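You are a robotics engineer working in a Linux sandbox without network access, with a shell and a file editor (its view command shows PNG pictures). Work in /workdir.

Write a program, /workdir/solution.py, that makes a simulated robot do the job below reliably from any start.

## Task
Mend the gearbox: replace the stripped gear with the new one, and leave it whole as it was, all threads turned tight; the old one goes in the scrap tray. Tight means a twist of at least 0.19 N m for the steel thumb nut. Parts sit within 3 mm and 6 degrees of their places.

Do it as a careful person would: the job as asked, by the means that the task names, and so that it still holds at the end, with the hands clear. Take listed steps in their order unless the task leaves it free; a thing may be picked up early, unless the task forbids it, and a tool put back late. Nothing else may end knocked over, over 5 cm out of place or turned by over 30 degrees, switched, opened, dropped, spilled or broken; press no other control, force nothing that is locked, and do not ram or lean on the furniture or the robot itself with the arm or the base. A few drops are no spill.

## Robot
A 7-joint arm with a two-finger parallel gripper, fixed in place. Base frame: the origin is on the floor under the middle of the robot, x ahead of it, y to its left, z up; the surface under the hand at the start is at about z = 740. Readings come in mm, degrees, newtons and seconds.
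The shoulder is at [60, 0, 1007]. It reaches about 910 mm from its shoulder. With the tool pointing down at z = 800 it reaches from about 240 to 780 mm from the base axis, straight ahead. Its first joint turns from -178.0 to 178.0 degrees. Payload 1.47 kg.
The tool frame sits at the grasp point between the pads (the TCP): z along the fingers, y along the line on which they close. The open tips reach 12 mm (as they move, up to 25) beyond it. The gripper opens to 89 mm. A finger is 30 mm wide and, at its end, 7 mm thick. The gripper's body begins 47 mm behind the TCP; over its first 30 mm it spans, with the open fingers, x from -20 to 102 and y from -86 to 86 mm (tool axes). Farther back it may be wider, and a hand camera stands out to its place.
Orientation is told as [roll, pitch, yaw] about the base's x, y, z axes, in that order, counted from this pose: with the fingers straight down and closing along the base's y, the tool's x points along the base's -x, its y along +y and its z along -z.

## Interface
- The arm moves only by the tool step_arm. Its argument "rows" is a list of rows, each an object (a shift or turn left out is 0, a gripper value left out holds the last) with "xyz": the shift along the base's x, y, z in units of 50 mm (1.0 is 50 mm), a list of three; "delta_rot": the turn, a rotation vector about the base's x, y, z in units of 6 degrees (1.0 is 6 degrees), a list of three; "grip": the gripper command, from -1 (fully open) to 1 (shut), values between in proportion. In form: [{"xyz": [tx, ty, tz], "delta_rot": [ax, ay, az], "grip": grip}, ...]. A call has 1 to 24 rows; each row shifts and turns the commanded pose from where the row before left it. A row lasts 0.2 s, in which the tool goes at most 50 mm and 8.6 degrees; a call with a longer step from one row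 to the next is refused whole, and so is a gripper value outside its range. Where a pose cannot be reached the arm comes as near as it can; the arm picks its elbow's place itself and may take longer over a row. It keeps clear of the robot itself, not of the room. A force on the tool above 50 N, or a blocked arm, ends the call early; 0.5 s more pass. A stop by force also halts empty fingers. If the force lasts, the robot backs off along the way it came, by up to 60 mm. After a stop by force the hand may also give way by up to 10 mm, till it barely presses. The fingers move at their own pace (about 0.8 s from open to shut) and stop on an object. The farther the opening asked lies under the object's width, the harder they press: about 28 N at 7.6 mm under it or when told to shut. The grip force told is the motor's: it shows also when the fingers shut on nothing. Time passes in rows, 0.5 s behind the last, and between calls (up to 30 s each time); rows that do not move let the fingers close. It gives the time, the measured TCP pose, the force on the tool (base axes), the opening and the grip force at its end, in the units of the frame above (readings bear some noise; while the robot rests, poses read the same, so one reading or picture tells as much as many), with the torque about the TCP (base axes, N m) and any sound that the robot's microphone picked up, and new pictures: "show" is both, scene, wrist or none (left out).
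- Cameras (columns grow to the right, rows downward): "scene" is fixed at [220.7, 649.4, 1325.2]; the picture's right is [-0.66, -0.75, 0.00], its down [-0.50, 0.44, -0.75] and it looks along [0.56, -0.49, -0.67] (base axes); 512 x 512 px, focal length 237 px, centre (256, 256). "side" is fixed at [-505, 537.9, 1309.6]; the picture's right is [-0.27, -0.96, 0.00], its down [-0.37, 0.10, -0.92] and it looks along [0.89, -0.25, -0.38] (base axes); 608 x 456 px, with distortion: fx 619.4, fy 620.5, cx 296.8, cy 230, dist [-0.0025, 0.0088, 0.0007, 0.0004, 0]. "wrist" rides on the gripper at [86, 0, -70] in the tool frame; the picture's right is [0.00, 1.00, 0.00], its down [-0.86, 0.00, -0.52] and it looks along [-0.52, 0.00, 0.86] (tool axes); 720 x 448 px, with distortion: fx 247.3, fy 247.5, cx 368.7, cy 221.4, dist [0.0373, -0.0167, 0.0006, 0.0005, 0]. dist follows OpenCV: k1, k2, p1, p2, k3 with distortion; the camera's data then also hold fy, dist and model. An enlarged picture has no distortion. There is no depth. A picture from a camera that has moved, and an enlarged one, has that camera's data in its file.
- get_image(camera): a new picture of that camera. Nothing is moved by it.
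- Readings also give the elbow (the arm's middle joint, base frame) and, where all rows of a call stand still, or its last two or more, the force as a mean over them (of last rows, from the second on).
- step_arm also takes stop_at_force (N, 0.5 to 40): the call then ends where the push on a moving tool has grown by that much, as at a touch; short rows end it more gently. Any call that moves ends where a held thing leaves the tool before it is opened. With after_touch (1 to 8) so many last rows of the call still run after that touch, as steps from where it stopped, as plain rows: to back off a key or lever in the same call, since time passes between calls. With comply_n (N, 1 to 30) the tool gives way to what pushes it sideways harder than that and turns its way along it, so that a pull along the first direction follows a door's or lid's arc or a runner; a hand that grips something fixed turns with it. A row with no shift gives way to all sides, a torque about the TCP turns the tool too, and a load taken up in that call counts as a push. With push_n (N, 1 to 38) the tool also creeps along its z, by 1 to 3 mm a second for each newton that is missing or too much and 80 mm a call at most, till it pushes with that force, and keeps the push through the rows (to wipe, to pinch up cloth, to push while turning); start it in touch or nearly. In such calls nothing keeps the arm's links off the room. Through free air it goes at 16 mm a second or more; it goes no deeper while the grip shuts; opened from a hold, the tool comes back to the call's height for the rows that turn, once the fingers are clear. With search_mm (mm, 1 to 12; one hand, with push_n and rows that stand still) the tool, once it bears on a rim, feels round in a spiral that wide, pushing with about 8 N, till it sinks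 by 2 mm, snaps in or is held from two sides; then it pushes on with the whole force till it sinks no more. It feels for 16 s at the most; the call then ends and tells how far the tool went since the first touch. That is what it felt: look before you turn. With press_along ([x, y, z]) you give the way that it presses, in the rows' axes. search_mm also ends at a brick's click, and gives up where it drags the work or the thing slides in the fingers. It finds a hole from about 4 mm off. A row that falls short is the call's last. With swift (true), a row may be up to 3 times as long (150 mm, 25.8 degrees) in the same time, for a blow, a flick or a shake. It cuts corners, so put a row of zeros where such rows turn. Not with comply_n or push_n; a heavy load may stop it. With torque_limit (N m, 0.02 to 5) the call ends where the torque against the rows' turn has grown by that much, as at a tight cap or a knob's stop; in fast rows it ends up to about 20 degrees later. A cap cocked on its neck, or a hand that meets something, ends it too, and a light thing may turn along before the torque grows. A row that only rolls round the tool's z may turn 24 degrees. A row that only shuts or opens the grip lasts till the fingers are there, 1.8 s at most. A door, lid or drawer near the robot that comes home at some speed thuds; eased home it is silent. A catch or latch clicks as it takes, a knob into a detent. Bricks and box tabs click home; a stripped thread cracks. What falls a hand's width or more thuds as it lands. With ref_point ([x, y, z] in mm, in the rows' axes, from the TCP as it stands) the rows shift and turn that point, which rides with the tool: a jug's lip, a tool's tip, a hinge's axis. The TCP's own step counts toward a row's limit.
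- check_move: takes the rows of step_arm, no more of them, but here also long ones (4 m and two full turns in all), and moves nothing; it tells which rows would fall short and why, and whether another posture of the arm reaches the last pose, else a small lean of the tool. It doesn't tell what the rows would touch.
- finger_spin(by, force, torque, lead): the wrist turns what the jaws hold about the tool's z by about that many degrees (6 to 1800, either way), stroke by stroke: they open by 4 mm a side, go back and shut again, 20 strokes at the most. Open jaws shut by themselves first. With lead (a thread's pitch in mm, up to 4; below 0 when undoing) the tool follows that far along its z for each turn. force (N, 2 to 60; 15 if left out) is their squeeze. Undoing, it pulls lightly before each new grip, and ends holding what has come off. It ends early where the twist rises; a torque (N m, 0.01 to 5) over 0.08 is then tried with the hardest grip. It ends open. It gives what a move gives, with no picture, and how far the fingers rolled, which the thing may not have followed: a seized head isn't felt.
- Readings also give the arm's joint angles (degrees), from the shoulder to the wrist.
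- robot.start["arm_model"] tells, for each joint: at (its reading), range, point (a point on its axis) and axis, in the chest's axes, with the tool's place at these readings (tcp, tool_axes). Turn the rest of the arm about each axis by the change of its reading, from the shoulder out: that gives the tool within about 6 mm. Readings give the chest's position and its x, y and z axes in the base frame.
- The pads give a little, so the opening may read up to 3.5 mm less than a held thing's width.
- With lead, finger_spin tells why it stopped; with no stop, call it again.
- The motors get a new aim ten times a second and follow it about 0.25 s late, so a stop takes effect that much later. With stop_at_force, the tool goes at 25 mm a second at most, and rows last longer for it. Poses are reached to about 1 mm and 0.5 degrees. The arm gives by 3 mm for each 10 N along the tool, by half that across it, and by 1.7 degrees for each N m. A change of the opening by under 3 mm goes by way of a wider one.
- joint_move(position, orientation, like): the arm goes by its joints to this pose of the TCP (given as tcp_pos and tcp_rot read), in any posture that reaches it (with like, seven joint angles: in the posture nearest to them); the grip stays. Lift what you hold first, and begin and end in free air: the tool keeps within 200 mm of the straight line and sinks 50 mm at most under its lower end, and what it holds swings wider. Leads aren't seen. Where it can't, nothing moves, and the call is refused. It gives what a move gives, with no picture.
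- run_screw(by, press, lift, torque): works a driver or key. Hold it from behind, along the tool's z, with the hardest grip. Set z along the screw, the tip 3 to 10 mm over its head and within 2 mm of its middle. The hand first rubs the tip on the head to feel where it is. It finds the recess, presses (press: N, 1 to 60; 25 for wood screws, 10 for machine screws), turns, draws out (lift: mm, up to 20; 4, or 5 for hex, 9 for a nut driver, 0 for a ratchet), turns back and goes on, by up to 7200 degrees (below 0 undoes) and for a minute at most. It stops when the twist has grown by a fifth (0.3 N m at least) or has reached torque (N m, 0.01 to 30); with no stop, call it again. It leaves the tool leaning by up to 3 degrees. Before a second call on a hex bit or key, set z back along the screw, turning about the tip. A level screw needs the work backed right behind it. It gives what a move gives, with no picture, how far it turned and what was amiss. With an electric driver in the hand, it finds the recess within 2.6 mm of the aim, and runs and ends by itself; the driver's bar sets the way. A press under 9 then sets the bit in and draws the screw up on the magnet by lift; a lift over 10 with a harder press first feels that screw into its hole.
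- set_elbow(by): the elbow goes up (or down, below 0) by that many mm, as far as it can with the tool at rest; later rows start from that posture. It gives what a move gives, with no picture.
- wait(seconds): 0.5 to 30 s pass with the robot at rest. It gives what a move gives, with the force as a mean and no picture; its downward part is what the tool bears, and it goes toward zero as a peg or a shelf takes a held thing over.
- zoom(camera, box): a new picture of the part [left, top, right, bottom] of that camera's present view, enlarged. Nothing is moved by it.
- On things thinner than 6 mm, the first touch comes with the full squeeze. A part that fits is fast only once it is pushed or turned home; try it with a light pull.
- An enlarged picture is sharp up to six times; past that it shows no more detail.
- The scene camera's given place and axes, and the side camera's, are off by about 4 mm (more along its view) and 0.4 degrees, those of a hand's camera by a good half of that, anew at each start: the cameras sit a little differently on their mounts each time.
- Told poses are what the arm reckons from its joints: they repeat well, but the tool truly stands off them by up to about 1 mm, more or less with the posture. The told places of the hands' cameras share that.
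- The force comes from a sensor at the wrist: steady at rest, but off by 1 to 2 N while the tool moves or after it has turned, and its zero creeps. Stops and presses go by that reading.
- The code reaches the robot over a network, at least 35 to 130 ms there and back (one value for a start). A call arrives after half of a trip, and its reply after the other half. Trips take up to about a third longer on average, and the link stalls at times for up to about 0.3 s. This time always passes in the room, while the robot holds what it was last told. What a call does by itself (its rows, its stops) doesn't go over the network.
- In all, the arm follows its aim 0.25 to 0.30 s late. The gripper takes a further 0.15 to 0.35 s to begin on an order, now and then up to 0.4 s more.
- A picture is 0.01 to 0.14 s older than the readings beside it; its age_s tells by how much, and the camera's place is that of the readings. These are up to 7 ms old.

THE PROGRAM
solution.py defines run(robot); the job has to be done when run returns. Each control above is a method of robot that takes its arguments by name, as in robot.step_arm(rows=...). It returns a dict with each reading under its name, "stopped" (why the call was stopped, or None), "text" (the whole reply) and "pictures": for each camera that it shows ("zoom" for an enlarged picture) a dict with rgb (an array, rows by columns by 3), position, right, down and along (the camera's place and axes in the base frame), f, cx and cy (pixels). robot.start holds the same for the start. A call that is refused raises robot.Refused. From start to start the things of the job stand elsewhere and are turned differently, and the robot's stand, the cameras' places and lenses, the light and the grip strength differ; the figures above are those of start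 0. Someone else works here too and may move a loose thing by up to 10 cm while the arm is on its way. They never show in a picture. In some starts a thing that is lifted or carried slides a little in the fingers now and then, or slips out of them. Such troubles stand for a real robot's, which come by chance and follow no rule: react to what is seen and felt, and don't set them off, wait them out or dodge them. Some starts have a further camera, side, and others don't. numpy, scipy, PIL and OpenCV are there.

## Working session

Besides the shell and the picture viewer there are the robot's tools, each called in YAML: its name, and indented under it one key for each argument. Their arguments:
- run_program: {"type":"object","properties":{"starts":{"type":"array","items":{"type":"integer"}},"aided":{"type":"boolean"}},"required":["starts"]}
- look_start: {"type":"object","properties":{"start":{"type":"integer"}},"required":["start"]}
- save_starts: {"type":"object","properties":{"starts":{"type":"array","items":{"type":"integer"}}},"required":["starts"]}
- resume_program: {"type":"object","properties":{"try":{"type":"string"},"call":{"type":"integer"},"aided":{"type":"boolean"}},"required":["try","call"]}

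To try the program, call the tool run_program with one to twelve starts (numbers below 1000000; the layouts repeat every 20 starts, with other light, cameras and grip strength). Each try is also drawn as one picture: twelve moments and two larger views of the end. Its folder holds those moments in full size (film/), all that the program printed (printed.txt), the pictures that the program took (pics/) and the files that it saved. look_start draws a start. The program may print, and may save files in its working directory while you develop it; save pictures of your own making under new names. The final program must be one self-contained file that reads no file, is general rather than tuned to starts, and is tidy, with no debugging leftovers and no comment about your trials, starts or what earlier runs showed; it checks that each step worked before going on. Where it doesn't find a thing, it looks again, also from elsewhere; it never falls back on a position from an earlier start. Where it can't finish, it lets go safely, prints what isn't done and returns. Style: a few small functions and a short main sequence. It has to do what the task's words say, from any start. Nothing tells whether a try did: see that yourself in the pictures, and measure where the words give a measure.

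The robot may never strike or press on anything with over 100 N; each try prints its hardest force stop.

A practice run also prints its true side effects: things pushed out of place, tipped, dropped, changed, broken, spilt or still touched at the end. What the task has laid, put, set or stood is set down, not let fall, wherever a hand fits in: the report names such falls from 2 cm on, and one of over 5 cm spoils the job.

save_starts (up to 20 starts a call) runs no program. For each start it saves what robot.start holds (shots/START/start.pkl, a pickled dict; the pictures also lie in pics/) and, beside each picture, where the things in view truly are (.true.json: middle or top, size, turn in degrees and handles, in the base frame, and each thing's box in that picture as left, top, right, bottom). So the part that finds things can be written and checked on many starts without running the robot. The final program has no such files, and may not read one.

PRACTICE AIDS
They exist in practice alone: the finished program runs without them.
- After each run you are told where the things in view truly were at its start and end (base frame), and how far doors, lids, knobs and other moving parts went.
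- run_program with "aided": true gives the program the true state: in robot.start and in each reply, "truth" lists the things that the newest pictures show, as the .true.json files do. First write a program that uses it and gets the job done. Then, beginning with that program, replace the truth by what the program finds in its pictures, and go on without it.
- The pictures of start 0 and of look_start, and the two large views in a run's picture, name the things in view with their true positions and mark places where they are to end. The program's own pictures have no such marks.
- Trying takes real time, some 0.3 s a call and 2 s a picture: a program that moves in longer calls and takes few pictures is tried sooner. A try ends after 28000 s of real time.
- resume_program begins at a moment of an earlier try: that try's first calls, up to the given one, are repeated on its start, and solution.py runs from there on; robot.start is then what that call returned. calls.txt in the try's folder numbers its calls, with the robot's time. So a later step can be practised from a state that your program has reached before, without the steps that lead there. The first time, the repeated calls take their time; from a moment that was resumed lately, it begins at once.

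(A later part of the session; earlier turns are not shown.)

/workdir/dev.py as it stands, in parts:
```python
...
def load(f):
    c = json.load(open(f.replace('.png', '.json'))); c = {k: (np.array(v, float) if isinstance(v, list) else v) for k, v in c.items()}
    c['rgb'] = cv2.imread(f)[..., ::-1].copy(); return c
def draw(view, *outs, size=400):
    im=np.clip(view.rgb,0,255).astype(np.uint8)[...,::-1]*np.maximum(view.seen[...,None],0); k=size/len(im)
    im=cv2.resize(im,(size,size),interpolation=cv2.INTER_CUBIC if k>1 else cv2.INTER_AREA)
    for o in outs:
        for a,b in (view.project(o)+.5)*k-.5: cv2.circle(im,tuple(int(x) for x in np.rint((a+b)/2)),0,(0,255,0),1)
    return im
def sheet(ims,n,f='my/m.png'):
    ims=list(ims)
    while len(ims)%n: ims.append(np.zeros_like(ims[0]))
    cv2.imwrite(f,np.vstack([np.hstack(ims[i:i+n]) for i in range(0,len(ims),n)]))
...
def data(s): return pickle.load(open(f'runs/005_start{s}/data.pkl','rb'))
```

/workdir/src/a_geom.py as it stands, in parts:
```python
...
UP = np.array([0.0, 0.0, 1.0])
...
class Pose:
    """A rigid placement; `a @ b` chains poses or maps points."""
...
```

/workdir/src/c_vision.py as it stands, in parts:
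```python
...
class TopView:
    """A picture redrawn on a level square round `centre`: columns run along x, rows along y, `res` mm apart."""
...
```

```bash
cd /workdir && cat src/c_vision.py src/d_find.py
```

```text
# ---------------------------------------------------------------- seeing

def camera_pose(picture):
    return Pose(picture["position"], np.column_stack([picture[k] for k in ("right", "down", "along")]))


def pixels(picture, camera, points):
    """Where points show in a picture; those behind the camera or far aside land outside of it."""
    x, y, z = np.moveaxis(camera.inv() @ points, -1, 0)
    x, y = x / np.maximum(z, 1), y / np.maximum(z, 1)
    k1, k2, p1, p2, k3 = picture.get("dist", np.zeros(5))
    r2 = np.minimum(x * x + y * y, 3.2)
    gain = 1 + r2 * (k1 + r2 * (k2 + r2 * k3))
    x, y = x * gain + 2 * p1 * x * y + p2 * (r2 + 2 * x * x), y * gain + 2 * p2 * x * y + p1 * (r2 + 2 * y * y)
    return np.stack([picture["cx"] + picture["f"] * x, picture["cy"] + picture.get("fy", picture["f"]) * y], -1)


class TopView:
    """A picture redrawn on a level square round `centre`: columns run along x, rows along y, `res` mm apart."""

    def __init__(self, picture, centre, half, res):
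        camera = picture.get("camera") or camera_pose(picture)
        self.eye, self.res, self.corner = camera.p, res, np.array(centre, float) - [half, half, 0]
        ticks = np.arange(0, 2 * half, res)
        self.grid = self.corner + np.stack([*np.meshgrid(ticks, ticks), np.zeros((len(ticks),) * 2)], -1)
        uv = np.clip(pixels(picture, camera, self.grid), -9, 9999).astype(np.float32)
        rgb = picture["rgb"].astype(np.float32)
        self.seen = cv2.remap(picture.get("free", np.ones(rgb.shape[:2], np.uint8)), uv, None, cv2.INTER_NEAREST)
        self.rgb = cv2.remap(rgb, uv, None, cv2.INTER_LINEAR, borderMode=cv2.BORDER_REPLICATE)

    def project(self, points):
        rays = points - self.eye
        return (self.eye - self.corner + rays * (self.corner[2] - self.eye[2]) / rays[..., 2:])[..., :2] / self.res

    def trace(self, edges):
        """The middles and unit normals of edges as they show here."""
        ends = self.project(edges)
        normal = (ends[:, 1] - ends[:, 0])[:, ::-1] * [1, -1]
        return ends.mean(1), normal / (np.linalg.norm(normal, axis=1, keepdims=True) + 1e-9)

    def gradients(self, blur):
        """Per pixel: the colour gradient's direction at double angle (two values) and its squared size."""
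        smooth, level = (cv2.GaussianBlur(self.rgb, (0, 0), sigma) for sigma in (blur, 10))
        gy, gx = np.gradient(smooth, axis=(0, 1)) / (level + 15) * blur
        field = np.stack([gx * gx - gy * gy, 2 * gx * gy, gx * gx + gy * gy], -1).sum(2)
        return field * cv2.erode(self.seen, np.ones((5, 5), np.uint8))[..., None]

    def directions(self, blur):
        """Edge directions, weighted alike for all but the faintest edges."""
        field = self.gradients(blur)
        return field[..., :2] / (field[..., 2:] + FAINT ** 2)

FAINT = 0.03

def sample(image, uv):
    return cv2.remap(image, np.clip(uv, -9, 9999).astype(np.float32), None, cv2.INTER_LINEAR)


def doubled(normal):
    return np.stack([normal[:, 0] ** 2 - normal[:, 1] ** 2, 2 * normal[:, 0] * normal[:, 1]], -1).astype(np.float32)


def search(view, outline, guesses, reach, blur=1.5, field=None):
    """Slide each guessed pose up to `reach` along the level; return the one that fits best and its score (0..1)."""
    n = int(reach / view.res)
    pad = 2 * n + 1
    field = view.directions(blur) if field is None else field
    a, b = (np.pad(field[..., k], pad) for k in (0, 1))
    best = None, -np.inf
    for pose in guesses:
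        uv, normal = view.trace(pose @ outline)
        starts = np.clip(np.rint(uv).astype(int) + pad - n, 0, len(a) - pad)
        score = np.zeros((pad, pad), np.float32)
        for (u, v), (c, s) in zip(starts, doubled(normal) / len(uv)):
            score += c * a[v:v + pad, u:u + pad] + s * b[v:v + pad, u:u + pad]
        if score.max() > best[1]:
            v, u = np.unravel_index(score.argmax(), score.shape)
            scale = view.res * (view.eye - (pose @ outline).mean((0, 1)))[2] / (view.eye - view.corner)[2]
            best = pose.moved([(u - n) * scale, (v - n) * scale, 0]), score.max()
    return best


def nearest_edges(view, field, edges, reach):
    """For each outline edge: its normal, and the place and weight of the best picture edge within `reach` pixels."""
    uv, normal = view.trace(edges)
    steps = np.arange(-reach, reach + 0.1, 0.5)
    values = sample(field, uv[:, None] + steps[:, None] * normal[:, None])
    strength = np.sqrt(np.maximum(0, (values[..., :2] * doubled(normal)[:, None]).sum(-1)))
    peaks = (strength[:, 1:-1] >= strength[:, 2:]) & (strength[:, 1:-1] > strength[:, :-2])
    merit = peaks * np.sqrt(strength[:, 1:-1]) * np.exp(-(steps[1:-1] / reach) ** 2)
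    rows, k = np.arange(len(uv)), merit.argmax(1) + 1
    left, top, right = (strength[rows, k + i] for i in (-1, 0, 1))
    offset = steps[k] + 0.25 * np.clip((right - left) / np.maximum(2 * top - left - right, 1e-6), -1, 1)
    return normal, uv + offset[:, None] * normal, peaks.any(1) * top ** 2 / (top ** 2 + FAINT ** 2)


def refine(views, outline, pose, slack, reaches=(6, 4, 3, 2, 2, 2)):
    """Fit a pose to the edges in the views. `slack` tells how freely it may shift (x, y, z) and turn (x, y, z)."""
    fields = [view.gradients(1.0) for view in views]
    slack, x = np.array(slack, float), np.zeros(6)

    def placed(x):
        return pose.moved(x[:3] * slack[:3], x[3:] * slack[3:])

    def misses(x, targets):
        edges = placed(x) @ outline
        return np.concatenate([((v.trace(edges)[0] - t[1]) * t[0]).sum(1) for v, t in zip(views, targets)])

    for reach in reaches:
        targets = [nearest_edges(v, f, placed(x) @ outline, reach) for v, f in zip(views, fields)]
        miss = misses(x, targets)
        slope = np.column_stack([(misses(x + d, targets) - miss) / 0.01 for d in np.eye(6) * 0.01])
        step = np.zeros(6)
        for _ in range(5):
            weight = np.concatenate([t[2] for t in targets]) / (1 + ((miss + slope @ step) * 3 / reach) ** 2) ** 2
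            step = np.linalg.solve(slope.T * weight @ slope + np.eye(6), -slope.T * weight @ miss - x)
        x += step
    return placed(x), np.mean([agreement(view, placed(x) @ outline).mean() for view in views])


def agreement(view, edges):
    """For each outline edge, how well the picture bears it out (up to 1)."""
    uv, normal = view.trace(edges)
    return (sample(view.directions(1.0), uv[None])[0] * doubled(normal)).sum(1)
# ---------------------------------------------------------------- the bench as a whole

def disc(diameter):
    return cv2.getStructuringElement(cv2.MORPH_ELLIPSE, (int(diameter / MAP_RES) | 1,) * 2)


def smoothed(image, mm):
    return cv2.GaussianBlur(image.astype(np.float32), (0, 0), mm / MAP_RES)


def stands_out(image, size):
    """How much a map exceeds its surroundings in patches narrower than `size`."""
    return cv2.morphologyEx(image.astype(np.float32), cv2.MORPH_TOPHAT, disc(size))


def logs(view):
    return np.moveaxis(np.log(cv2.GaussianBlur(view.rgb, (0, 0), 0.8) + 15), 2, 0)


def best_places(grid, score, count, spacing, reach):
    score = np.where(np.linalg.norm((grid - SHOULDER)[..., :2], axis=2) < reach, score, 0)
    places = []
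    while len(places) < count and score.max() > 0:
        places.append(grid.reshape(-1, 3)[score.argmax()])
        score[np.linalg.norm(grid - places[-1], axis=2) < spacing] = 0
    return places


def gearbox_hints(pictures):
    """Places where the pictures show a dark grey or red thing of the gearbox's size on a brown ground."""
    views = [TopView(picture, [*SHOULDER[:2], BENCH + 40], 780, MAP_RES) for picture in pictures]
    score = 0
    for view in views:
        r, g, b = logs(view)
        dark = np.minimum(stands_out(-g, 170), 2 * stands_out(b - g, 170))
        score = score + smoothed(np.minimum(dark, 0.6) * (b - r < 0.3) * view.seen, 25)
    return best_places(views[0].grid, score / (1 + sum(view.seen for view in views)), 3, 200, REACH)


class Bench:
    """A map of the bench from several pictures: where the mat lies, and where things stand."""

    def __init__(self, pictures, centre):
        views = [TopView(picture, centre, 480, MAP_RES) for picture in pictures]
        self.grid, self.z = views[0].grid, centre[2]
        colours = np.ma.median(np.ma.array([logs(v) for v in views], mask=[[v.seen == 0] * 3 for v in views]), 0)
        ring = abs(np.linalg.norm(self.grid - centre, axis=2) - 120) < 20
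        r, g, b = (colours - np.ma.median(colours[:, ring], 1)[:, None, None]).filled(0)
        self.grey, self.orange = b - r, np.minimum((r - b) / 2, g - b)
        taken = (self.grey > 0.13) | (self.orange > 0.14) | (r - g > 0.2) | colours.mask[0]
        self.taken = cv2.morphologyEx(taken.astype(np.uint8), cv2.MORPH_CLOSE, disc(12))
        self.tall = cv2.morphologyEx(self.taken, cv2.MORPH_OPEN, disc(65))
        self.bare = (self.taken == 0) & (g > -0.35)
        self.mat = self.find_mat(centre)

    def cells(self, points):
        return np.clip(np.rint((points - self.grid[0, 0])[..., :2] / MAP_RES), 0, len(self.grid) - 1).astype(np.int32)

    def area(self, points, margin=0):
        """The mask of the convex hull of some points."""
        mask = np.zeros(self.grid.shape[:2], np.uint8)
        cv2.fillConvexPoly(mask, cv2.convexHull(self.cells(points).reshape(-1, 2)), 1)
        return cv2.dilate(mask, disc(2 * margin))

    def find_mat(self, centre):
        """The mat is the rectangle round `centre` that is greyer inside its edge than the wood is outside."""
        grey = np.clip(self.grey, -0.3, 0.03)
        step = np.clip(grey - smoothed(grey, 9), -0.03, 0.03) * cv2.erode(self.bare.astype(np.uint8), disc(15))
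        fits = []
        for yaw in np.arange(0, 180, 1.5):
            shape = self.area(upright(centre, yaw) @ rectangle(*MAT_SIZE, 0, np.inf))
            score = cv2.filter2D(step.astype(np.float32), -1, shape - smoothed(shape, 6)) * cv2.erode(shape, disc(70))
            fits.append((score.max(), upright(self.grid.reshape(-1, 3)[score.argmax()], yaw)))
        return self.area(max(fits, key=lambda fit: fit[0])[1] @ rectangle(*MAT_SIZE, 0, np.inf))

    def spots(self, width, count):
        """Places where something grey or white, about `width` across, lies on the mat or the wood."""
        inner, outer = disc(0.8 * width), disc(width + 50)
        score = cv2.filter2D(np.clip(self.grey / 0.2, 0, 1), -1, inner / inner.sum()) ** 2
        score *= cv2.filter2D(self.bare.astype(float), -1, outer / outer.sum())
        return best_places(self.grid, score * (score > 0.15), count, width, REACH + 150)

    def tray(self):
        """The middle of the orange tray, or None."""
        mask = cv2.morphologyEx((self.orange > 0.14).astype(np.uint8), cv2.MORPH_CLOSE, disc(50))
        _, _, stats, middles = cv2.connectedComponentsWithStats(cv2.morphologyEx(mask, cv2.MORPH_OPEN, disc(60)))
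        sizes = abs(np.log(stats[:, cv2.CC_STAT_AREA] * MAP_RES ** 2 / np.prod(TRAY_SIZE)))
        return self.grid[0, 0] + [*middles[sizes.argmin()] * MAP_RES, 0] if sizes.min() < 0.6 else None

    def room(self, blocked, points):
        """For each set of points, its least distance from the blocked cells."""
        cells = self.cells(points)
        distance = cv2.distanceTransform((blocked == 0).astype(np.uint8), cv2.DIST_L2, 5) * MAP_RES
        return distance[cells[..., 1], cells[..., 0]].min(-1)

    def reserve(self, footprint, start):
        """Claim a free place on the mat, close to the hand's pose `start`, and return the pose of its middle."""
        places = self.grid[::3, ::3][self.mat[::3, ::3] > 0]
        radius = np.linalg.norm((places - SHOULDER)[:, :2], axis=1)
        effort = 0.03 * np.linalg.norm((places - start.p)[:, :2], axis=1) + 0.3 * abs(radius - np.clip(radius, 300, 660))
        options = []
        for turn in range(-90, 91, 10):
            R = rotation(UP * (start.yaw + turn))
            wrist = wrap(bearing((places - SHOULDER).T) - 180 - start.yaw - turn)
            score = (np.minimum(self.room(self.taken | (self.mat == 0), places[:, None] + footprint @ R.T), 25)
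                     + 0.4 * np.minimum(self.room(self.tall, places[:, None] + CAMERA_PRINT @ R.T), 30)
                     - effort - 0.02 * abs(turn) - np.maximum(abs(wrist) - 145, 0))
            options.append((score.max(), Pose(places[score.argmax()], R)))
        place = max(options, key=lambda option: option[0])[1]
        self.taken |= self.area(place @ footprint)
        return place
```

```bash
cd /workdir && cat src/e_hand.py src/f_job.py src/z_dev.py dev.py
```

```text
# ---------------------------------------------------------------- moving

def azimuth(p):
    return bearing(p - SHOULDER)


def wrist_angle(pose):
    """The last joint's angle at a pose of the hand, with the elbow up."""
    return wrap(azimuth(pose.p) - 180 - pose.yaw)


def with_wrist(p, angle):
    return upright(p, azimuth(np.array(p)) - 180 - angle)


def lean_of(pose):
    return turn_between(upright(pose.p, pose.yaw), pose)


def row(shift=(0, 0, 0), turn=(0, 0, 0)):
    return {"xyz": [float(v) / 50 for v in shift], "delta_rot": [float(v) / 6 for v in turn]}


def grip_row(opening):
    return {"grip": float(np.clip(1 - opening / 44.4, -1, 1))}


def roll_rows(angle, rise=0.0, step=23.9):
    """Rows that turn the upright hand anticlockwise, as seen from above."""
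    count = max(1, int(np.ceil(abs(angle) / step)))
    return [row(UP * rise / count, UP * angle / count)] * count


class Hand:
    """The gripper. Its frame lies in the TCP, with z up, y along the jaws' travel and the camera on the side of -x."""

    def __init__(self, robot):
        self.robot, self.now = robot, robot.start
        self.aim = self.pose
        self.lens = robot.start["pictures"]["wrist"]
        self.mount = self.pose.inv() @ camera_pose(self.lens)
        self.mount_error = Pose()

    @property
    def pose(self):
        return Pose(self.now["tcp_pos"], Rotation.from_euler("xyz", self.now["tcp_rot"], degrees=True).as_matrix())

    @property
    def opening(self):
        return self.now["gripper_width"]

    @property
    def wrist(self):
        joint = self.now["joint angles"][6]
        return joint + wrap(wrist_angle(self.aim) - joint)

    def send(self, rows, **options):
        """Run rows and keep track of the commanded pose. Returns why they were stopped, or None."""
        for first in range(0, len(rows), 24):
            self.now = self.robot.step_arm(rows=rows[first:first + 24], **options)
            for done in rows[first:first + 24]:
                self.aim = self.aim.moved(np.multiply(done.get("xyz", 0), 50), np.multiply(done.get("delta_rot", 0 * UP), 6))
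            miss = self.pose.p - self.aim.p
            if self.now["stopped"] or "push_n" in options:
                self.aim = self.aim.at_height(self.pose.p[2])
            if np.hypot(*miss[:2]) > 2 or np.linalg.norm(turn_between(self.aim, self.pose)) > 1.2:
                self.aim = self.pose
            if self.now["stopped"]:
                return self.now["stopped"]
        return None

    def path(self, goals, pace):
        """Rows through the goals, turning the way that keeps the wrist off its end stop."""
        rows, here, wrist = [], self.aim, self.wrist
        for goal in goals:
            spin = wrap(azimuth(goal.p) - azimuth(here.p)) + wrist - wrist_angle(goal)
            lean, sway = lean_of(here), lean_of(goal) - lean_of(here)
            count = int(np.ceil(max(np.linalg.norm(goal.p - here.p) / pace, (abs(spin) + np.linalg.norm(sway)) / 8, 1)))
            poses = [upright(here.p, here.yaw + spin * t).moved((goal.p - here.p) * t, lean + sway * t)
                     for t in np.linspace(0, 1, count + 1)]
            rows += [row(b.p - a.p, turn_between(a, b)) for a, b in zip(poses, poses[1:])]
            here, wrist = goal, wrist_angle(goal)
        return rows

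    def move(self, *goals, opening=None, pace=35):
        rows = self.path(goals, pace)
        if opening is not None:
            rows[0] = {**rows[0], **grip_row(opening)}
        self.send(rows + [row()])
        if np.linalg.norm(self.pose.p - goals[-1].p) > 6:
            self.aim = self.pose
            raise Failed("the arm did not get to its goal")

    def travel(self, goal, height, opening=None):
        """Go up to `height`, across, and down to the goal."""
        height = max(height, min(self.aim.p[2], goal.p[2]))
        over = [within_reach(pose.at_height(height)) for pose in (self.aim, goal) if pose.p[2] < height - 1]
        self.move(*(over if apart(self.aim.p, goal.p) > 20 or abs(wrap(self.aim.yaw - goal.yaw)) > 25 else []), goal, opening=opening)

    def centre_on(self, goal):
        """Work off most of the joints' dead band."""
        for _ in range(3):
            if apart(self.pose.p, goal.p) > 0.45:
                self.send([row((goal.p - self.pose.p) * [0.6, 0.6, 0])])

    def feel(self, shift, force=4, pace=1.5):
        """Move gently until something resists; tells whether it did."""
        count = max(1, int(np.ceil(np.linalg.norm(shift) / pace)))
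        return bool(self.send([row(np.divide(shift, count))] * count, stop_at_force=force))

    def grip(self, opening):
        self.send([grip_row(opening)])

    def raise_elbow(self, goal):
        """Go to a free pose in the plain posture, with the elbow up."""
        like = [float(azimuth(goal.p)), 0, 0, 105, 0, 75, float(wrist_angle(goal))]
        self.now = self.robot.joint_move(position=goal.p.tolist(), orientation=[0, 0, float(goal.yaw)], like=like)
        self.aim = goal if np.linalg.norm(self.pose.p - goal.p) < 3 else self.pose

    def annotate(self, picture):
        """Add the camera's corrected pose and the part of the picture that the hand leaves free."""
        return dict(picture, camera=camera_pose(picture) @ self.mount_error,
                    free=hand_mask(picture, self.mount @ self.mount_error, self.opening))

    def look(self, points=None):
        """A picture from the hand's camera, enlarged to the given points; None if they are out of its view."""
        if points is None:
            return self.annotate(self.robot.get_image(camera="wrist")["pictures"]["wrist"])
        uv = pixels(self.lens, self.pose @ self.mount @ self.mount_error, points).reshape(-1, 2)
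        size = np.array(self.lens["rgb"].shape[1::-1])
        middle, half = (uv.max(0) + uv.min(0)) / 2, np.maximum(np.ptp(uv, axis=0) / 2, size / 12)
        low, high = np.clip([middle - half, middle + half], 0, size).astype(int)
        if min(high - low) < 30:
            return None
        return self.annotate(self.robot.zoom(camera="wrist", box=low.tolist() + high.tolist())["pictures"]["zoom"])


def overreach(pose):
    """By how much the wrist would lie beyond the arm's length."""
    back = np.cross(pose.R[:, 2], polar(WRIST_OFFSET, azimuth(pose.p) + 90))
    return np.linalg.norm(pose @ (UP * WRIST_HEIGHT) + back - SHOULDER) - ARM_LENGTH


def within_reach(pose):
    """The pose, or if that is too far, the same place of the finger tips with the hand leaning back."""
    tips, leaned = pose @ (-20 * UP), pose
    for angle in range(1, 36):
        if overreach(leaned) > 0:
            leaned = Pose(tips, rotation(polar(angle, azimuth(pose.p) - 90)) @ pose.R) @ Pose(20 * UP)
    return leaned
def around(p, half):
    return np.array(p) + rectangle(2 * half, 2 * half, 0, half)[:, 0]


def fit_nut(picture, guess, reach):
    view = TopView(picture, guess @ (14 * UP), reach + 18, 0.2)
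    pose, _ = search(view, NUT_OUT, [guess], reach, 2)
    _, score = refine([view], NUT_OUT, pose, [2, 2, 3, 0, 0, 0])
    return refine([view], NUT_BORE, pose, [2, 2, 0, 0, 0, 0], (4, 3, 2, 2))[0], score


def fit_closed_box(picture, near):
    view = TopView(picture, [*near[:2], BENCH + 62], 260, 1.5)
    pose, _ = search(view, CLOSED_BOX, [upright([*near[:2], BENCH + 56], yaw) for yaw in range(0, 180, 2)], 150)
    return refine([view], CLOSED_BOX, pose, [3, 3, 5, 0, 0, 3], (3, 2, 2))


def look_round(hand, points=None):
    """Four pictures, a quarter turn of the wrist apart."""
    pictures, turn = [hand.look(points)], np.sign(hand.wrist) * 90
    for _ in range(3):
        hand.send(roll_rows(turn) + [row()])
        pictures.append(hand.look(points))
    return pictures


def calibrate(hand, cover):
    """Find how the camera sits on its mount, and the cover's exact pose, by seeing the nuts from all sides."""
    hand.move(with_wrist(cover @ (85 * UP), np.sign(hand.wrist) * 135), opening=89)
    sights = []
    for picture in look_round(hand, [around(cover @ stud @ (14 * UP), 20) for stud in STUDS]):
        for stud in STUDS:
            nut, score = fit_nut(picture, cover @ stud, 12)
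            if score > 0.45:
                sights.append((picture["camera"], picture["camera"].inv() @ (nut @ (14 * UP)), stud @ (14 * UP)))
    if len(sights) < 6:
        raise Failed("the thumb nuts do not show")

    def unpack(x):
        return Pose(hand.mount.R.T @ [x[0], x[1], 0], rotation(x[2:5])), cover.moved(x[5:8], UP * x[8])

    def misses(x):
        error, pose = unpack(x)
        off = [np.cross((camera @ error).inv() @ (pose @ top), ray / np.linalg.norm(ray)) for camera, ray, top in sights]
        return np.concatenate([np.ravel(off) / 0.15, x[:2] / 2.5, x[2:5] / 0.2])

    o = least_squares(misses, np.zeros(9), loss="soft_l1", f_scale=2)
    log('calib', o.x, len(sights), o.fun.std() * .15)
    error, cover = unpack(o.x)
    hand.move(Pose(cover @ ((18 + 25 + 9) * UP), hand.aim.R), opening=0)
    if not hand.feel(-18 * UP):
        raise Failed("the cover is not where it shows")
    lift = hand.pose.p[2] - tip_reach(0) - (cover.p[2] + 18)
    log('touch', lift, cover.p[2] + lift)
    hand.mount_error = error.moved(hand.mount.R.T @ UP * lift)
    hand.move(hand.aim.moved(25 * UP))
    return cover.moved(UP * lift)


def unscrew(hand, seat):
    hand.travel(with_wrist(seat @ (60 * UP), 145), seat.p[2] + 60, opening=38)
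    nut, score = fit_nut(hand.look(around(seat @ (14 * UP), 20)), seat, 6); log('nut', nut.p - seat.p, score)
    goal = with_wrist(seat @ (27.5 * UP), 145)
    hand.move(goal, pace=12); hand.centre_on(goal)
    for stroke in range(14):
        hand.send([grip_row(0)] + roll_rows(286, 0.8))
        if stroke >= 5:
            z = hand.aim.p[2]
            if not hand.feel(5 * UP, 4, 1):
                return
            hand.send([row(UP * (z - hand.aim.p[2]))])
        hand.send([grip_row(33)] + roll_rows(-286))
    raise Failed("a nut does not come off")


def park(hand, place, below, opening, height):
    hand.move(hand.aim.at_height(height)); keep('held', hand.look(around(hand.pose @ (-20 * UP), 25 if below < 30 else 90)))
    hand.travel(place.moved(UP * (below + 34)), height); keep('held', hand.look(around(hand.pose @ (-20 * UP), 25 if below < 30 else 90)))
    hand.feel(-29 * UP, 4, 5) or hand.feel(-20 * UP)
    hand.grip(opening)
    hand.move(hand.aim.moved(40 * UP)); keep('parked', hand.look(around(place.p, 30 if below < 30 else 90)))


def run(robot):
    hand = Hand(robot)
    pictures = dict(robot.start["pictures"], wrist=hand.annotate(hand.lens))
    hint = gearbox_hints(pictures.values())[0]
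    hand.raise_elbow(with_wrist([*hint[:2], BENCH + 300], 135))
    hand.grip(44)
    pictures = look_round(hand); keep('over', pictures)
    cover, score = fit_closed_box(pictures[-1], hint); log(hint, cover.p, score)
    hand.send(roll_rows(-270))
    cover = calibrate(hand, cover)
    bench = Bench(pictures, cover @ (-55 * UP))
    cover = min((cover, cover.moved(0, UP * 180)), key=lambda pose: abs(wrist_angle(pose)))
    log('cover', cover.p, cover.yaw); keep('cover', cover); keep('err', hand.mount_error)
    cplace = bench.reserve(rectangle(160, 54, 0, 14)[:, 0], cover)
    for stud in STUDS:
        seat = cover @ stud
        unscrew(hand, seat)
        place = bench.reserve(rectangle(30, 60, 0, 14)[:, 0], hand.aim); keep('place', place)
        park(hand, place, 27.5, 38, seat.p[2] + 55)
    hand.travel(cover.moved(70 * UP), cover.p[2] + 70, opening=34); keep('coveron', hand.look(cover @ PLATE))
    goal = cover.moved(31.7 * UP)
    hand.move(goal, pace=12); hand.centre_on(goal); hand.grip(0); keep('covergrip', hand.look(cover @ PLATE))
    hand.feel(15 * UP, 12, 3); keep('place', cplace)
    park(hand, cplace, 31.7, 34, cover.p[2] + 65)
    hand.travel(cover.moved(60 * UP), cover.p[2] + 60, opening=89); keep('open', hand.look(cover @ PLATE - 10 * UP))
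    hand.move(with_wrist(cover.p + 60 * UP, 0)); keep('open', hand.look(cover @ PLATE - 10 * UP))
    keep('bench', bench)


# ---- development harness
import pickle as _pk
np.set_printoptions(precision=2, suppress=True, linewidth=200)
_K = {}
def log(*a):
    with open('log.txt', 'a') as f: print('   ', *[round(float(x), 2) if isinstance(x, (float, np.floating)) else x for x in a], file=f)
def _plain(x):
    if type(x).__name__ in ('Pose', 'Bench', 'Part', 'Job'): return {'_cls': type(x).__name__, **_plain({k: v for k, v in x.__dict__.items() if k != 'hand'})}
    if isinstance(x, dict): return {k: _plain(v) for k, v in x.items()}
    if isinstance(x, list): return [_plain(v) for v in x]
    return x
def keep(k, v): _K.setdefault(k, []).append(_plain(v))
class _Spy:
    def __init__(s, r): s._r = r; s.start = r.start; s.Refused = r.Refused; s.n = 0
    def __getattr__(s, name):
        def call(**k):
            rep = getattr(s._r, name)(**k); s.n += 1
            with open('log.txt', 'a') as f:
                if 'tcp_pos' in rep:
                    extra = [l[:110] for l in rep['text'].split('\n') if not l.startswith(('t:', 'tcp_', 'ft_', 'mom', 'grip', 'finger_f', 'joint', 'elbow', 'chest', 'mean f'))]
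                    extra = [e.replace('the force on the tool changed by as much as was asked; the commanded pose now lies on the ', 'F ')[:22] if 'changed by as much as was asked; the comm' in e else e for e in extra]
                    print(s.n, 't%.0f' % rep['t'], *rep['tcp_pos'], '|', *rep['tcp_rot'], 'F', *rep['ft_force'], 'Mz', rep['moment'][2], 'w', rep['gripper_width'], 'q7', round(rep['joint angles'][6]), *[f'{a}={b}' for a, b in k.items() if a not in ('rows', 'position', 'like', 'orientation')], *extra, file=f)
            return rep
        return call
_run = run
def run(robot):
    try: _run(_Spy(robot))
    finally: _pk.dump(_K, open('data.pkl', 'wb'))
import pickle, json, glob, time
for f in ['a_geom','b_parts','c_vision','d_find']:
    try: src=open(f'/workdir/src/{f}.py').read()
    except FileNotFoundError: continue
    exec(compile(src,f,'exec'))
np.set_printoptions(precision=2,suppress=True,linewidth=160)
def load(f):
    c = json.load(open(f.replace('.png', '.json'))); c = {k: (np.array(v, float) if isinstance(v, list) else v) for k, v in c.items()}
    c['rgb'] = cv2.imread(f)[..., ::-1].copy(); return c
def draw(view, *outs, size=400):
    im=np.clip(view.rgb,0,255).astype(np.uint8)[...,::-1]*np.maximum(view.seen[...,None],0); k=size/len(im)
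    im=cv2.resize(im,(size,size),interpolation=cv2.INTER_CUBIC if k>1 else cv2.INTER_AREA)
    for o in outs:
        for a,b in (view.project(o)+.5)*k-.5: cv2.circle(im,tuple(int(x) for x in np.rint((a+b)/2)),0,(0,255,0),1)
    return im
def sheet(ims,n,f='my/m.png'):
    ims=list(ims)
    while len(ims)%n: ims.append(np.zeros_like(ims[0]))
    cv2.imwrite(f,np.vstack([np.hstack(ims[i:i+n]) for i in range(0,len(ims),n)]))
S5=[0,1,2,3,4,5,6,7,8,13,17,19]
def data(s): return pickle.load(open(f'runs/005_start{s}/data.pkl','rb'))
```

```bash
cd /workdir && cat mont.py; P=runs/006_start3/pics; python3 mont.py my/m.png 3 0.7 $P/030_zoom.png $P/066_zoom.png $P/074_zoom.png $P/130_zoom.png $P/133_zoom.png $P/135_zoom.png $P/141_zoom.png $P/143_zoom.png $P/145_zoom.png; cat runs/006_start3/log.txt | cut -c1-200 | sed -n 1,200p
```

```text
import sys,cv2,numpy as np
out=sys.argv[1]; n=int(sys.argv[2]); sc=float(sys.argv[3]); fs=sys.argv[4:]
ims=[cv2.imread(f) for f in fs]
h=max(i.shape[0] for i in ims); w=max(i.shape[1] for i in ims)
o=[]
for f,i in zip(fs,ims):
    c=np.zeros((h,w,3),np.uint8); c[:i.shape[0],:i.shape[1]]=i
    c=cv2.resize(c,None,fx=sc,fy=sc,interpolation=cv2.INTER_AREA)
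    cv2.putText(c,f.replace('runs/','').replace('pics/',''),(3,12),0,0.4,(0,255,255),1); o.append(c)
while len(o)%n:o.append(np.zeros_like(o[0]))
cv2.imwrite(out,np.vstack([np.hstack(o[i:i+n]) for i in range(0,len(o),n)]))
1 t6 450.2 239.8 1050.1 | -0.1 0.0 76.3 F 0.0 0.3 0.1 Mz 0.0 w 88.8 q7 135
2 t8 450.3 239.7 1050.2 | -0.1 0.0 76.7 F 0.2 0.0 0.2 Mz 0.0 w 44.1 q7 135
4 t10 450.2 240.0 1050.1 | 0.0 -0.1 166.5 F 0.6 0.3 0.4 Mz -0.01 w 44.1 q7 45
6 t11 450.3 240.0 1049.9 | 0.0 -0.1 -103.4 F 0.3 0.0 0.2 Mz 0.0 w 44.1 q7 -45
8 t13 450.3 240.0 1050.1 | 0.1 0.0 -13.4 F 0.0 -0.2 0.3 Mz 0.01 w 44.1 q7 -135
    [450. 240. 790.] [437.75 271.07 806.4 ] 0.81
10 t17 450.0 239.4 1050.0 | -0.1 -0.2 76.6 F 0.2 0.1 -0.2 Mz -0.02 w 44.1 q7 134
11 t18 437.7 271.3 891.5 | -0.1 0.0 80.7 F 0.1 0.0 0.3 Mz -0.01 w 88.5 q7 136
13 t20 437.6 271.3 891.8 | 0.0 -0.1 170.8 F 0.5 0.3 0.5 Mz 0.0 w 88.5 q7 46
15 t22 438.5 271.1 891.1 | 0.0 -0.1 -99.4 F 0.2 0.1 0.3 Mz 0.0 w 88.5 q7 -43
17 t24 437.7 270.8 891.4 | 0.1 0.0 -9.3 F 0.1 -0.2 0.2 Mz 0.0 w 88.5 q7 -133
    calib [ 3.74 -2.28 -0.19 -0.12 -0.05  3.75 -3.84  1.29  0.06] 8 0.11
19 t26 441.1 267.5 859.3 | 0.0 0.1 -9.3 F 0.1 0.0 0.4 Mz 0.01 w 0.0 q7 -132
20 t29 441.5 267.3 848.2 | 0.0 0.1 -9.3 F -0.4 0.2 0.3 Mz 0.0 w 0.0 q7 -132 stop_at_force=4 stopped in row 10: F r
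    touch -2.69 805.0
21 t30 441.1 266.9 873.8 | 0.0 0.1 -9.3 F -0.1 0.2 -0.2 Mz 0.0 w 0.0 q7 -133
    cover [441.5  267.22 805.  ] -73.29
22 t36 426.9 312.8 871.0 | -0.3 0.0 163.2 F -0.1 0.1 0.2 Mz 0.0 w 38.1 q7 59
23 t39 421.1 333.7 869.7 | -0.1 0.0 77.6 F 0.2 0.3 0.1 Mz -0.01 w 38.1 q7 146
    nut [-0.22  0.06  0.  ] 0.8
25 t41 420.9 333.4 837.0 | -0.1 0.0 77.7 F -0.1 0.1 0.0 Mz -0.02 w 38.1 q7 147
26 t42 421.0 333.5 837.2 | -0.1 0.0 77.7 F -0.1 0.1 0.0 Mz -0.01 w 38.1 q7 147
27 t42 421.0 333.5 837.2 | -0.1 0.0 77.7 F -0.1 0.1 0.1 Mz -0.02 w 38.1 q7 147
28 t43 422.1 333.1 837.3 | -0.1 0.0 77.7 F 0.1 0.2 0.0 Mz -0.02 w 38.1 q7 146
29 t47 421.3 333.4 838.1 | 0.0 0.2 4.0 F -2.4 0.5 -0.6 Mz 0.03 w 24.3 q7 -128
30 t50 421.9 333.3 838.4 | 0.1 -0.1 77.5 F 0.2 0.1 -0.2 Mz -0.01 w 33.3 q7 146
31 t54 421.6 333.4 839.3 | 0.2 -0.2 3.6 F -1.2 -0.2 -0.2 Mz -0.02 w 24.3 q7 -127
32 t58 422.5 333.0 839.8 | -0.1 -0.1 77.6 F 0.1 -0.2 0.0 Mz -0.01 w 33.3 q7 146
33 t62 421.3 333.2 840.8 | 0.0 0.2 3.8 F -2.5 0.3 -0.2 Mz 0.03 w 24.9 q7 -129
34 t66 422.2 333.6 841.1 | 0.2 -0.1 77.3 F -0.4 0.1 -0.5 Mz 0.0 w 32.7 q7 146
35 t69 422.0 333.5 841.6 | 0.1 -0.2 3.6 F -0.4 0.2 -0.4 Mz -0.01 w 24.9 q7 -128
36 t73 421.8 334.0 842.5 | -0.2 -0.1 77.3 F -0.1 0.6 0.4 Mz -0.02 w 32.7 q7 147
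37 t77 422.0 333.5 843.3 | -0.1 0.1 3.6 F -0.6 -0.2 -0.4 Mz -0.02 w 24.9 q7 -129
38 t80 422.1 333.0 843.4 | 0.1 -0.2 77.4 F 0.2 0.1 -0.3 Mz 0.0 w 32.7 q7 146
39 t84 421.4 333.3 844.3 | 0.1 -0.1 3.7 F -1.0 -0.1 -0.1 Mz -0.02 w 24.9 q7 -129
40 t85 421.4 333.3 844.3 | 0.0 -0.1 3.6 F -1.0 0.2 -0.7 Mz 0.03 w 24.9 q7 -129 stop_at_force=4 stopped in row 3: F ro
41 t86 421.4 333.3 844.3 | 0.0 -0.1 3.7 F -4.5 -1.7 6.2 Mz -0.01 w 24.9 q7 -129
42 t90 422.3 333.2 841.1 | 0.2 0.1 77.4 F -0.1 -0.2 0.4 Mz -0.01 w 32.7 q7 146
43 t94 421.6 333.5 842.3 | 0.0 -0.2 3.6 F 0.0 -0.1 -0.1 Mz -0.03 w 24.9 q7 -129
44 t95 421.6 333.5 842.3 | 0.0 -0.2 3.6 F -0.2 -0.1 -0.2 Mz 0.0 w 24.9 q7 -129 stop_at_force=4 stopped in row 3: F ro
45 t96 421.6 333.5 842.3 | 0.0 -0.2 3.6 F -0.1 -0.1 0.3 Mz 0.0 w 24.9 q7 -129
46 t100 421.2 333.2 842.0 | 0.0 0.0 77.3 F -0.1 -0.1 0.1 Mz -0.01 w 32.7 q7 146
47 t103 421.9 333.4 843.1 | -0.2 0.0 3.7 F -0.3 0.0 -0.2 Mz 0.0 w 24.9 q7 -130
48 t105 422.0 333.5 848.3 | -0.2 -0.1 3.5 F -0.2 0.3 -0.4 Mz 0.0 w 24.9 q7 -130 stop_at_force=4
49 t106 421.6 332.8 864.5 | -0.3 0.0 3.5 F -0.3 0.5 -0.4 Mz 0.0 w 24.9 q7 -131
51 t108 338.3 291.7 811.9 | 0.1 0.1 3.6 F -0.1 0.2 -0.1 Mz 0.01 w 24.9 q7 -133
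53 t110 338.4 291.6 783.1 | 0.1 0.1 3.6 F 0.2 0.1 -0.3 Mz 0.01 w 24.9 q7 -127 stop_at_force=4
54 t112 338.4 291.7 778.0 | 0.1 0.1 3.6 F -0.2 0.0 0.2 Mz 0.0 w 24.9 q7 -126 stop_at_force=4 stopped in row 6: F ro
55 t113 338.4 291.7 778.0 | 0.1 0.1 3.6 F -0.1 -0.1 0.2 Mz 0.0 w 37.5 q7 -126
56 t114 338.3 291.5 818.1 | 0.1 0.1 3.6 F 0.1 0.1 0.0 Mz -0.02 w 37.5 q7 -135
58 t120 409.5 238.7 868.8 | -0.1 -0.1 -171.3 F 0.3 0.2 0.2 Mz -0.01 w 37.5 q7 25
59 t124 460.2 200.3 868.7 | -0.1 0.0 61.6 F 0.3 -0.3 0.2 Mz -0.01 w 37.5 q7 148
    nut [-0.15  0.37  0.  ] 0.93
61 t125 460.1 200.7 836.4 | 0.0 0.0 61.6 F 0.2 -0.2 0.4 Mz -0.01 w 37.5 q7 151
62 t126 460.9 200.2 836.8 | -0.1 0.0 61.6 F 0.3 0.0 0.4 Mz -0.01 w 37.5 q7 151
63 t127 461.2 201.1 836.7 | 0.0 0.0 61.6 F 0.1 0.1 0.5 Mz -0.02 w 37.5 q7 151
64 t130 461.1 201.4 837.3 | 0.0 0.0 -12.6 F 0.5 -0.2 -1.8 Mz -0.02 w 24.0 q7 -114
65 t134 461.6 201.1 837.9 | 0.0 -0.2 61.3 F 0.1 -0.2 0.3 Mz 0.0 w 32.7 q7 150
66 t138 461.3 201.2 838.7 | -0.1 -0.2 -12.6 F -0.1 -0.4 0.5 Mz 0.02 w 23.7 q7 -115
67 t142 461.0 201.2 838.9 | -0.2 -0.2 61.3 F 0.6 -0.3 0.6 Mz -0.02 w 32.7 q7 151
68 t145 461.5 201.1 839.9 | 0.1 -0.2 -12.5 F -0.2 -0.2 -0.6 Mz 0.01 w 24.0 q7 -116
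69 t149 461.2 201.1 840.4 | -0.2 -0.3 61.1 F 0.3 0.1 0.2 Mz -0.01 w 32.7 q7 150
70 t152 461.2 201.1 841.1 | 0.0 0.1 -12.3 F 0.1 -0.2 -0.7 Mz 0.02 w 24.0 q7 -117
71 t156 461.2 201.3 842.1 | -0.1 -0.1 61.4 F 0.2 -0.3 0.0 Mz -0.01 w 33.3 q7 150
72 t160 461.4 200.9 841.9 | -0.1 0.1 -12.5 F 0.2 0.1 0.1 Mz 0.01 w 24.0 q7 -118
73 t164 461.2 201.2 842.4 | 0.0 -0.1 61.6 F 0.1 -0.3 0.0 Mz -0.01 w 33.3 q7 150
74 t167 461.0 201.0 843.5 | 0.0 0.0 -12.4 F -0.7 0.2 -0.3 Mz 0.0 w 24.0 q7 -119
75 t168 461.0 201.0 843.5 | 0.0 -0.1 -12.6 F -0.3 -0.2 -0.4 Mz 0.0 w 24.0 q7 -119 stop_at_force=4 stopped in row 3: F ro
76 t169 461.0 201.0 843.5 | 0.0 0.0 -12.6 F -2.2 -1.8 5.3 Mz -0.03 w 24.0 q7 -119
77 t173 461.3 201.8 841.2 | 0.0 -0.2 61.2 F 0.0 0.4 0.3 Mz -0.01 w 33.3 q7 150
78 t177 461.4 200.8 842.2 | -0.2 -0.2 -12.5 F 1.9 -0.9 -3.4 Mz -0.01 w 24.0 q7 -120
79 t179 461.1 200.6 842.1 | -0.2 -0.1 -12.7 F 0.1 -1.6 -3.2 Mz 0.01 w 24.0 q7 -120 stop_at_force=4 stopped in row 5: F ro
80 t180 461.1 200.6 842.1 | -0.2 -0.1 -12.7 F 0.3 -1.4 -2.6 Mz 0.0 w 24.0 q7 -120
81 t183 461.5 201.0 842.6 | -0.1 -0.2 61.4 F 0.1 0.0 0.3 Mz 0.0 w 32.7 q7 149
82 t187 461.3 200.9 844.8 | -0.1 -0.2 -12.6 F -0.3 -1.2 -0.3 Mz -0.01 w 24.0 q7 -122
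83 t189 461.1 201.1 848.7 | -0.1 -0.2 -12.8 F 0.1 0.0 -0.5 Mz 0.0 w 24.0 q7 -122 stop_at_force=4
84 t190 461.1 200.5 864.4 | 0.0 0.3 -12.4 F 0.0 0.3 -0.4 Mz -0.01 w 24.0 q7 -125
86 t195 475.5 132.2 866.3 | -0.2 0.1 158.0 F 0.6 0.4 0.0 Mz -0.02 w 24.0 q7 42
87 t199 483.4 91.9 812.2 | 0.1 -0.1 47.9 F 0.3 0.1 -0.1 Mz -0.01 w 24.0 q7 154
89 t201 483.6 90.9 783.4 | 0.2 -0.1 47.9 F 0.0 -0.3 -0.2 Mz -0.01 w 24.0 q7 158 stop_at_force=4
90 t203 484.5 91.1 778.4 | 0.1 -0.1 47.9 F -0.4 0.0 0.3 Mz 0.0 w 24.0 q7 159 stop_at_force=4 stopped in row 7: F ro
91 t205 484.5 91.1 778.4 | 0.1 -0.1 47.9 F -0.2 0.1 -0.1 Mz 0.0 w 38.1 q7 159
92 t206 483.5 91.3 818.1 | 0.1 -0.1 47.9 F 0.2 0.1 -0.3 Mz 0.01 w 38.1 q7 152
94 t211 453.0 221.6 874.9 | -0.1 0.1 -137.1 F 0.0 0.2 0.2 Mz -0.01 w 33.9 q7 -8
95 t214 441.9 267.9 875.0 | 0.0 0.1 -73.7 F 0.1 -0.1 0.2 Mz 0.0 w 33.9 q7 -57
97 t216 441.4 268.3 836.1 | -0.1 0.1 -73.7 F 0.3 -0.1 0.1 Mz 0.0 w 33.9 q7 -53
98 t216 442.3 267.5 836.1 | 0.0 0.1 -73.7 F 0.1 0.2 0.1 Mz 0.0 w 33.9 q7 -53
99 t217 442.2 267.5 836.1 | 0.0 0.1 -73.7 F 0.0 0.3 0.0 Mz -0.01 w 33.9 q7 -53
100 t218 440.8 267.2 835.9 | 0.0 0.1 -73.7 F 0.1 0.1 0.1 Mz 0.0 w 33.9 q7 -53
101 t220 440.8 267.3 835.9 | 0.0 0.1 -73.7 F 0.1 0.0 0.0 Mz -0.01 w 14.1 q7 -53
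103 t221 441.0 266.8 851.6 | 0.0 0.1 -73.7 F 0.0 -0.1 -0.7 Mz 0.01 w 14.1 q7 -55 stop_at_force=12
104 t222 440.6 267.1 869.9 | 0.0 0.1 -73.7 F 0.2 0.3 -0.5 Mz 0.01 w 14.1 q7 -57
106 t225 600.6 175.1 815.3 | -0.2 0.0 -53.7 F 0.0 -0.1 -0.6 Mz 0.01 w 14.1 q7 -84
108 t227 600.8 175.7 786.4 | -0.2 0.1 -53.7 F 0.1 -0.2 -0.3 Mz 0.0 w 14.1 q7 -83 stop_at_force=4
109 t229 601.3 175.4 781.1 | -0.1 0.1 -53.7 F 0.3 0.1 0.1 Mz 0.03 w 14.1 q7 -83 stop_at_force=4 stopped in row 7: F ro
110 t230 601.2 175.3 781.1 | -0.1 0.1 -53.7 F -0.1 -0.1 -0.1 Mz 0.0 w 33.9 q7 -83
111 t231 600.4 175.3 820.7 | -0.1 0.1 -53.7 F 0.0 0.3 -0.4 Mz 0.0 w 33.9 q7 -85
113 t234 442.0 268.0 864.7 | -0.2 0.0 -73.4 F 0.3 0.0 -0.5 Mz -0.01 w 88.8 q7 -57
115 t236 441.7 268.0 865.2 | -0.4 0.0 -145.3 F 0.3 0.3 -0.1 Mz -0.01 w 88.8 q7 9
```

View /workdir/my/m.png

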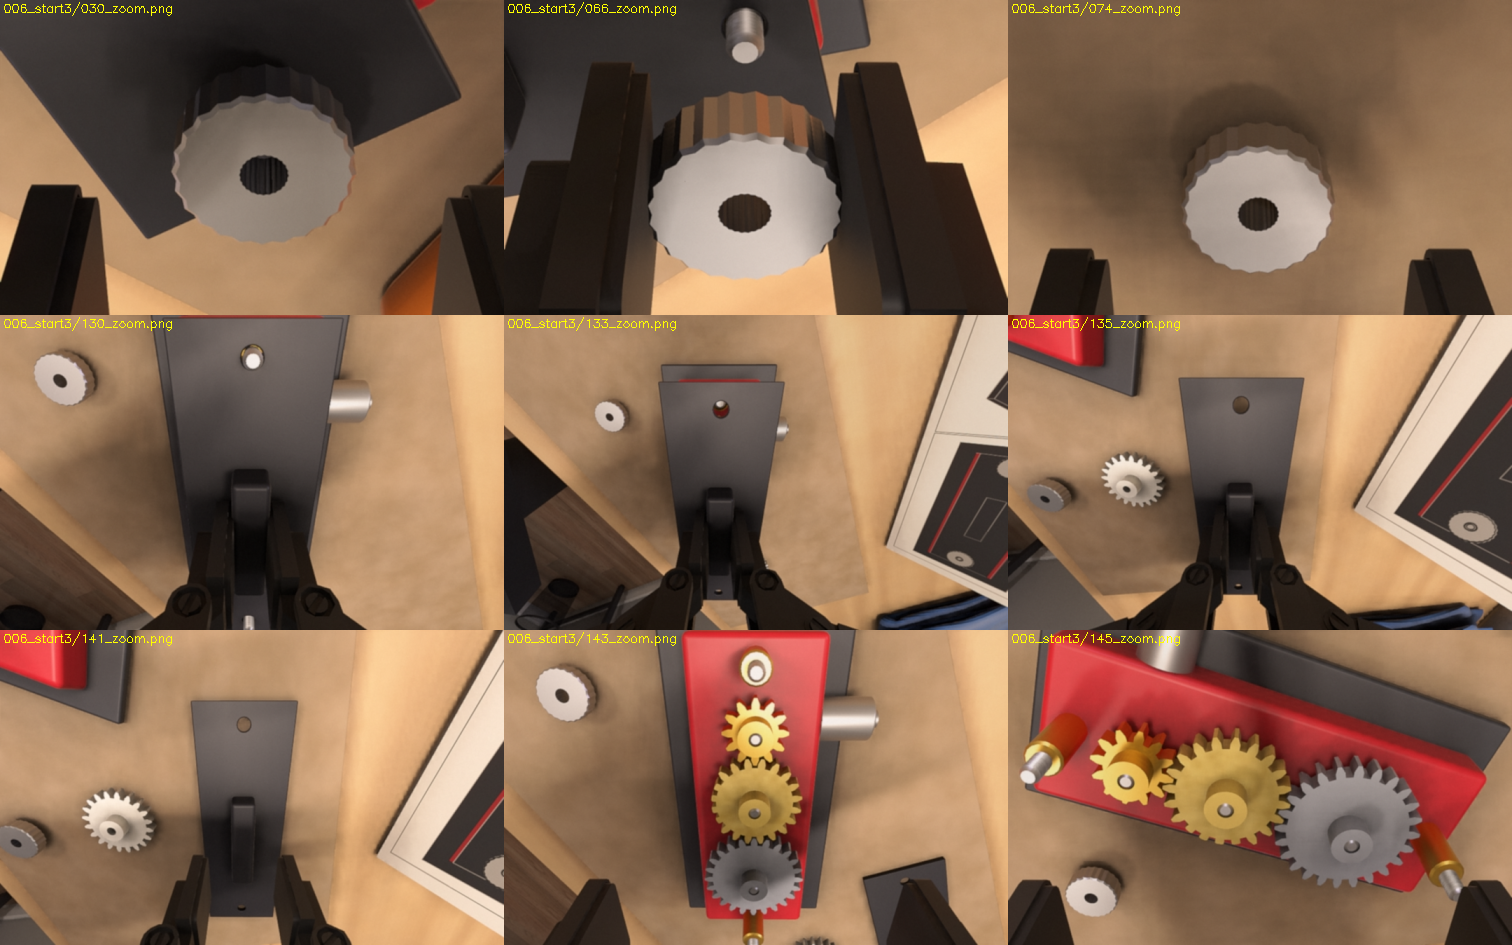

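```bash
cd /workdir && cat > t8.py <<'E'
exec(open('dev.py').read())
D=pickle.load(open('runs/006_start3/data.pkl','rb'))
def un(x):
    if isinstance(x,dict) and x.get('_cls')=='Pose': return Pose(x['p'],x['R'])
    if isinstance(x,dict): return {k:un(v) for k,v in x.items()}
    if isinstance(x,list): return [un(v) for v in x]
    return x
D=un(D)
cover=D['cover'][0]; print(cover.p,cover.yaw)
ims=[]
for p in D['open']:
    v=TopView(p,cover@(-10*UP),85,0.2)
    ims.append(draw(v,size=850))
sheet(ims,2)
E
python3 t8.py; cat runs/006_start3/printed.txt | tail -30; python3 mont.py my/m2.png 1 2 runs/006_start3/pics/145_zoom.png
```

```text
[441.5  267.22 805.  ] -73.28564275426119
```

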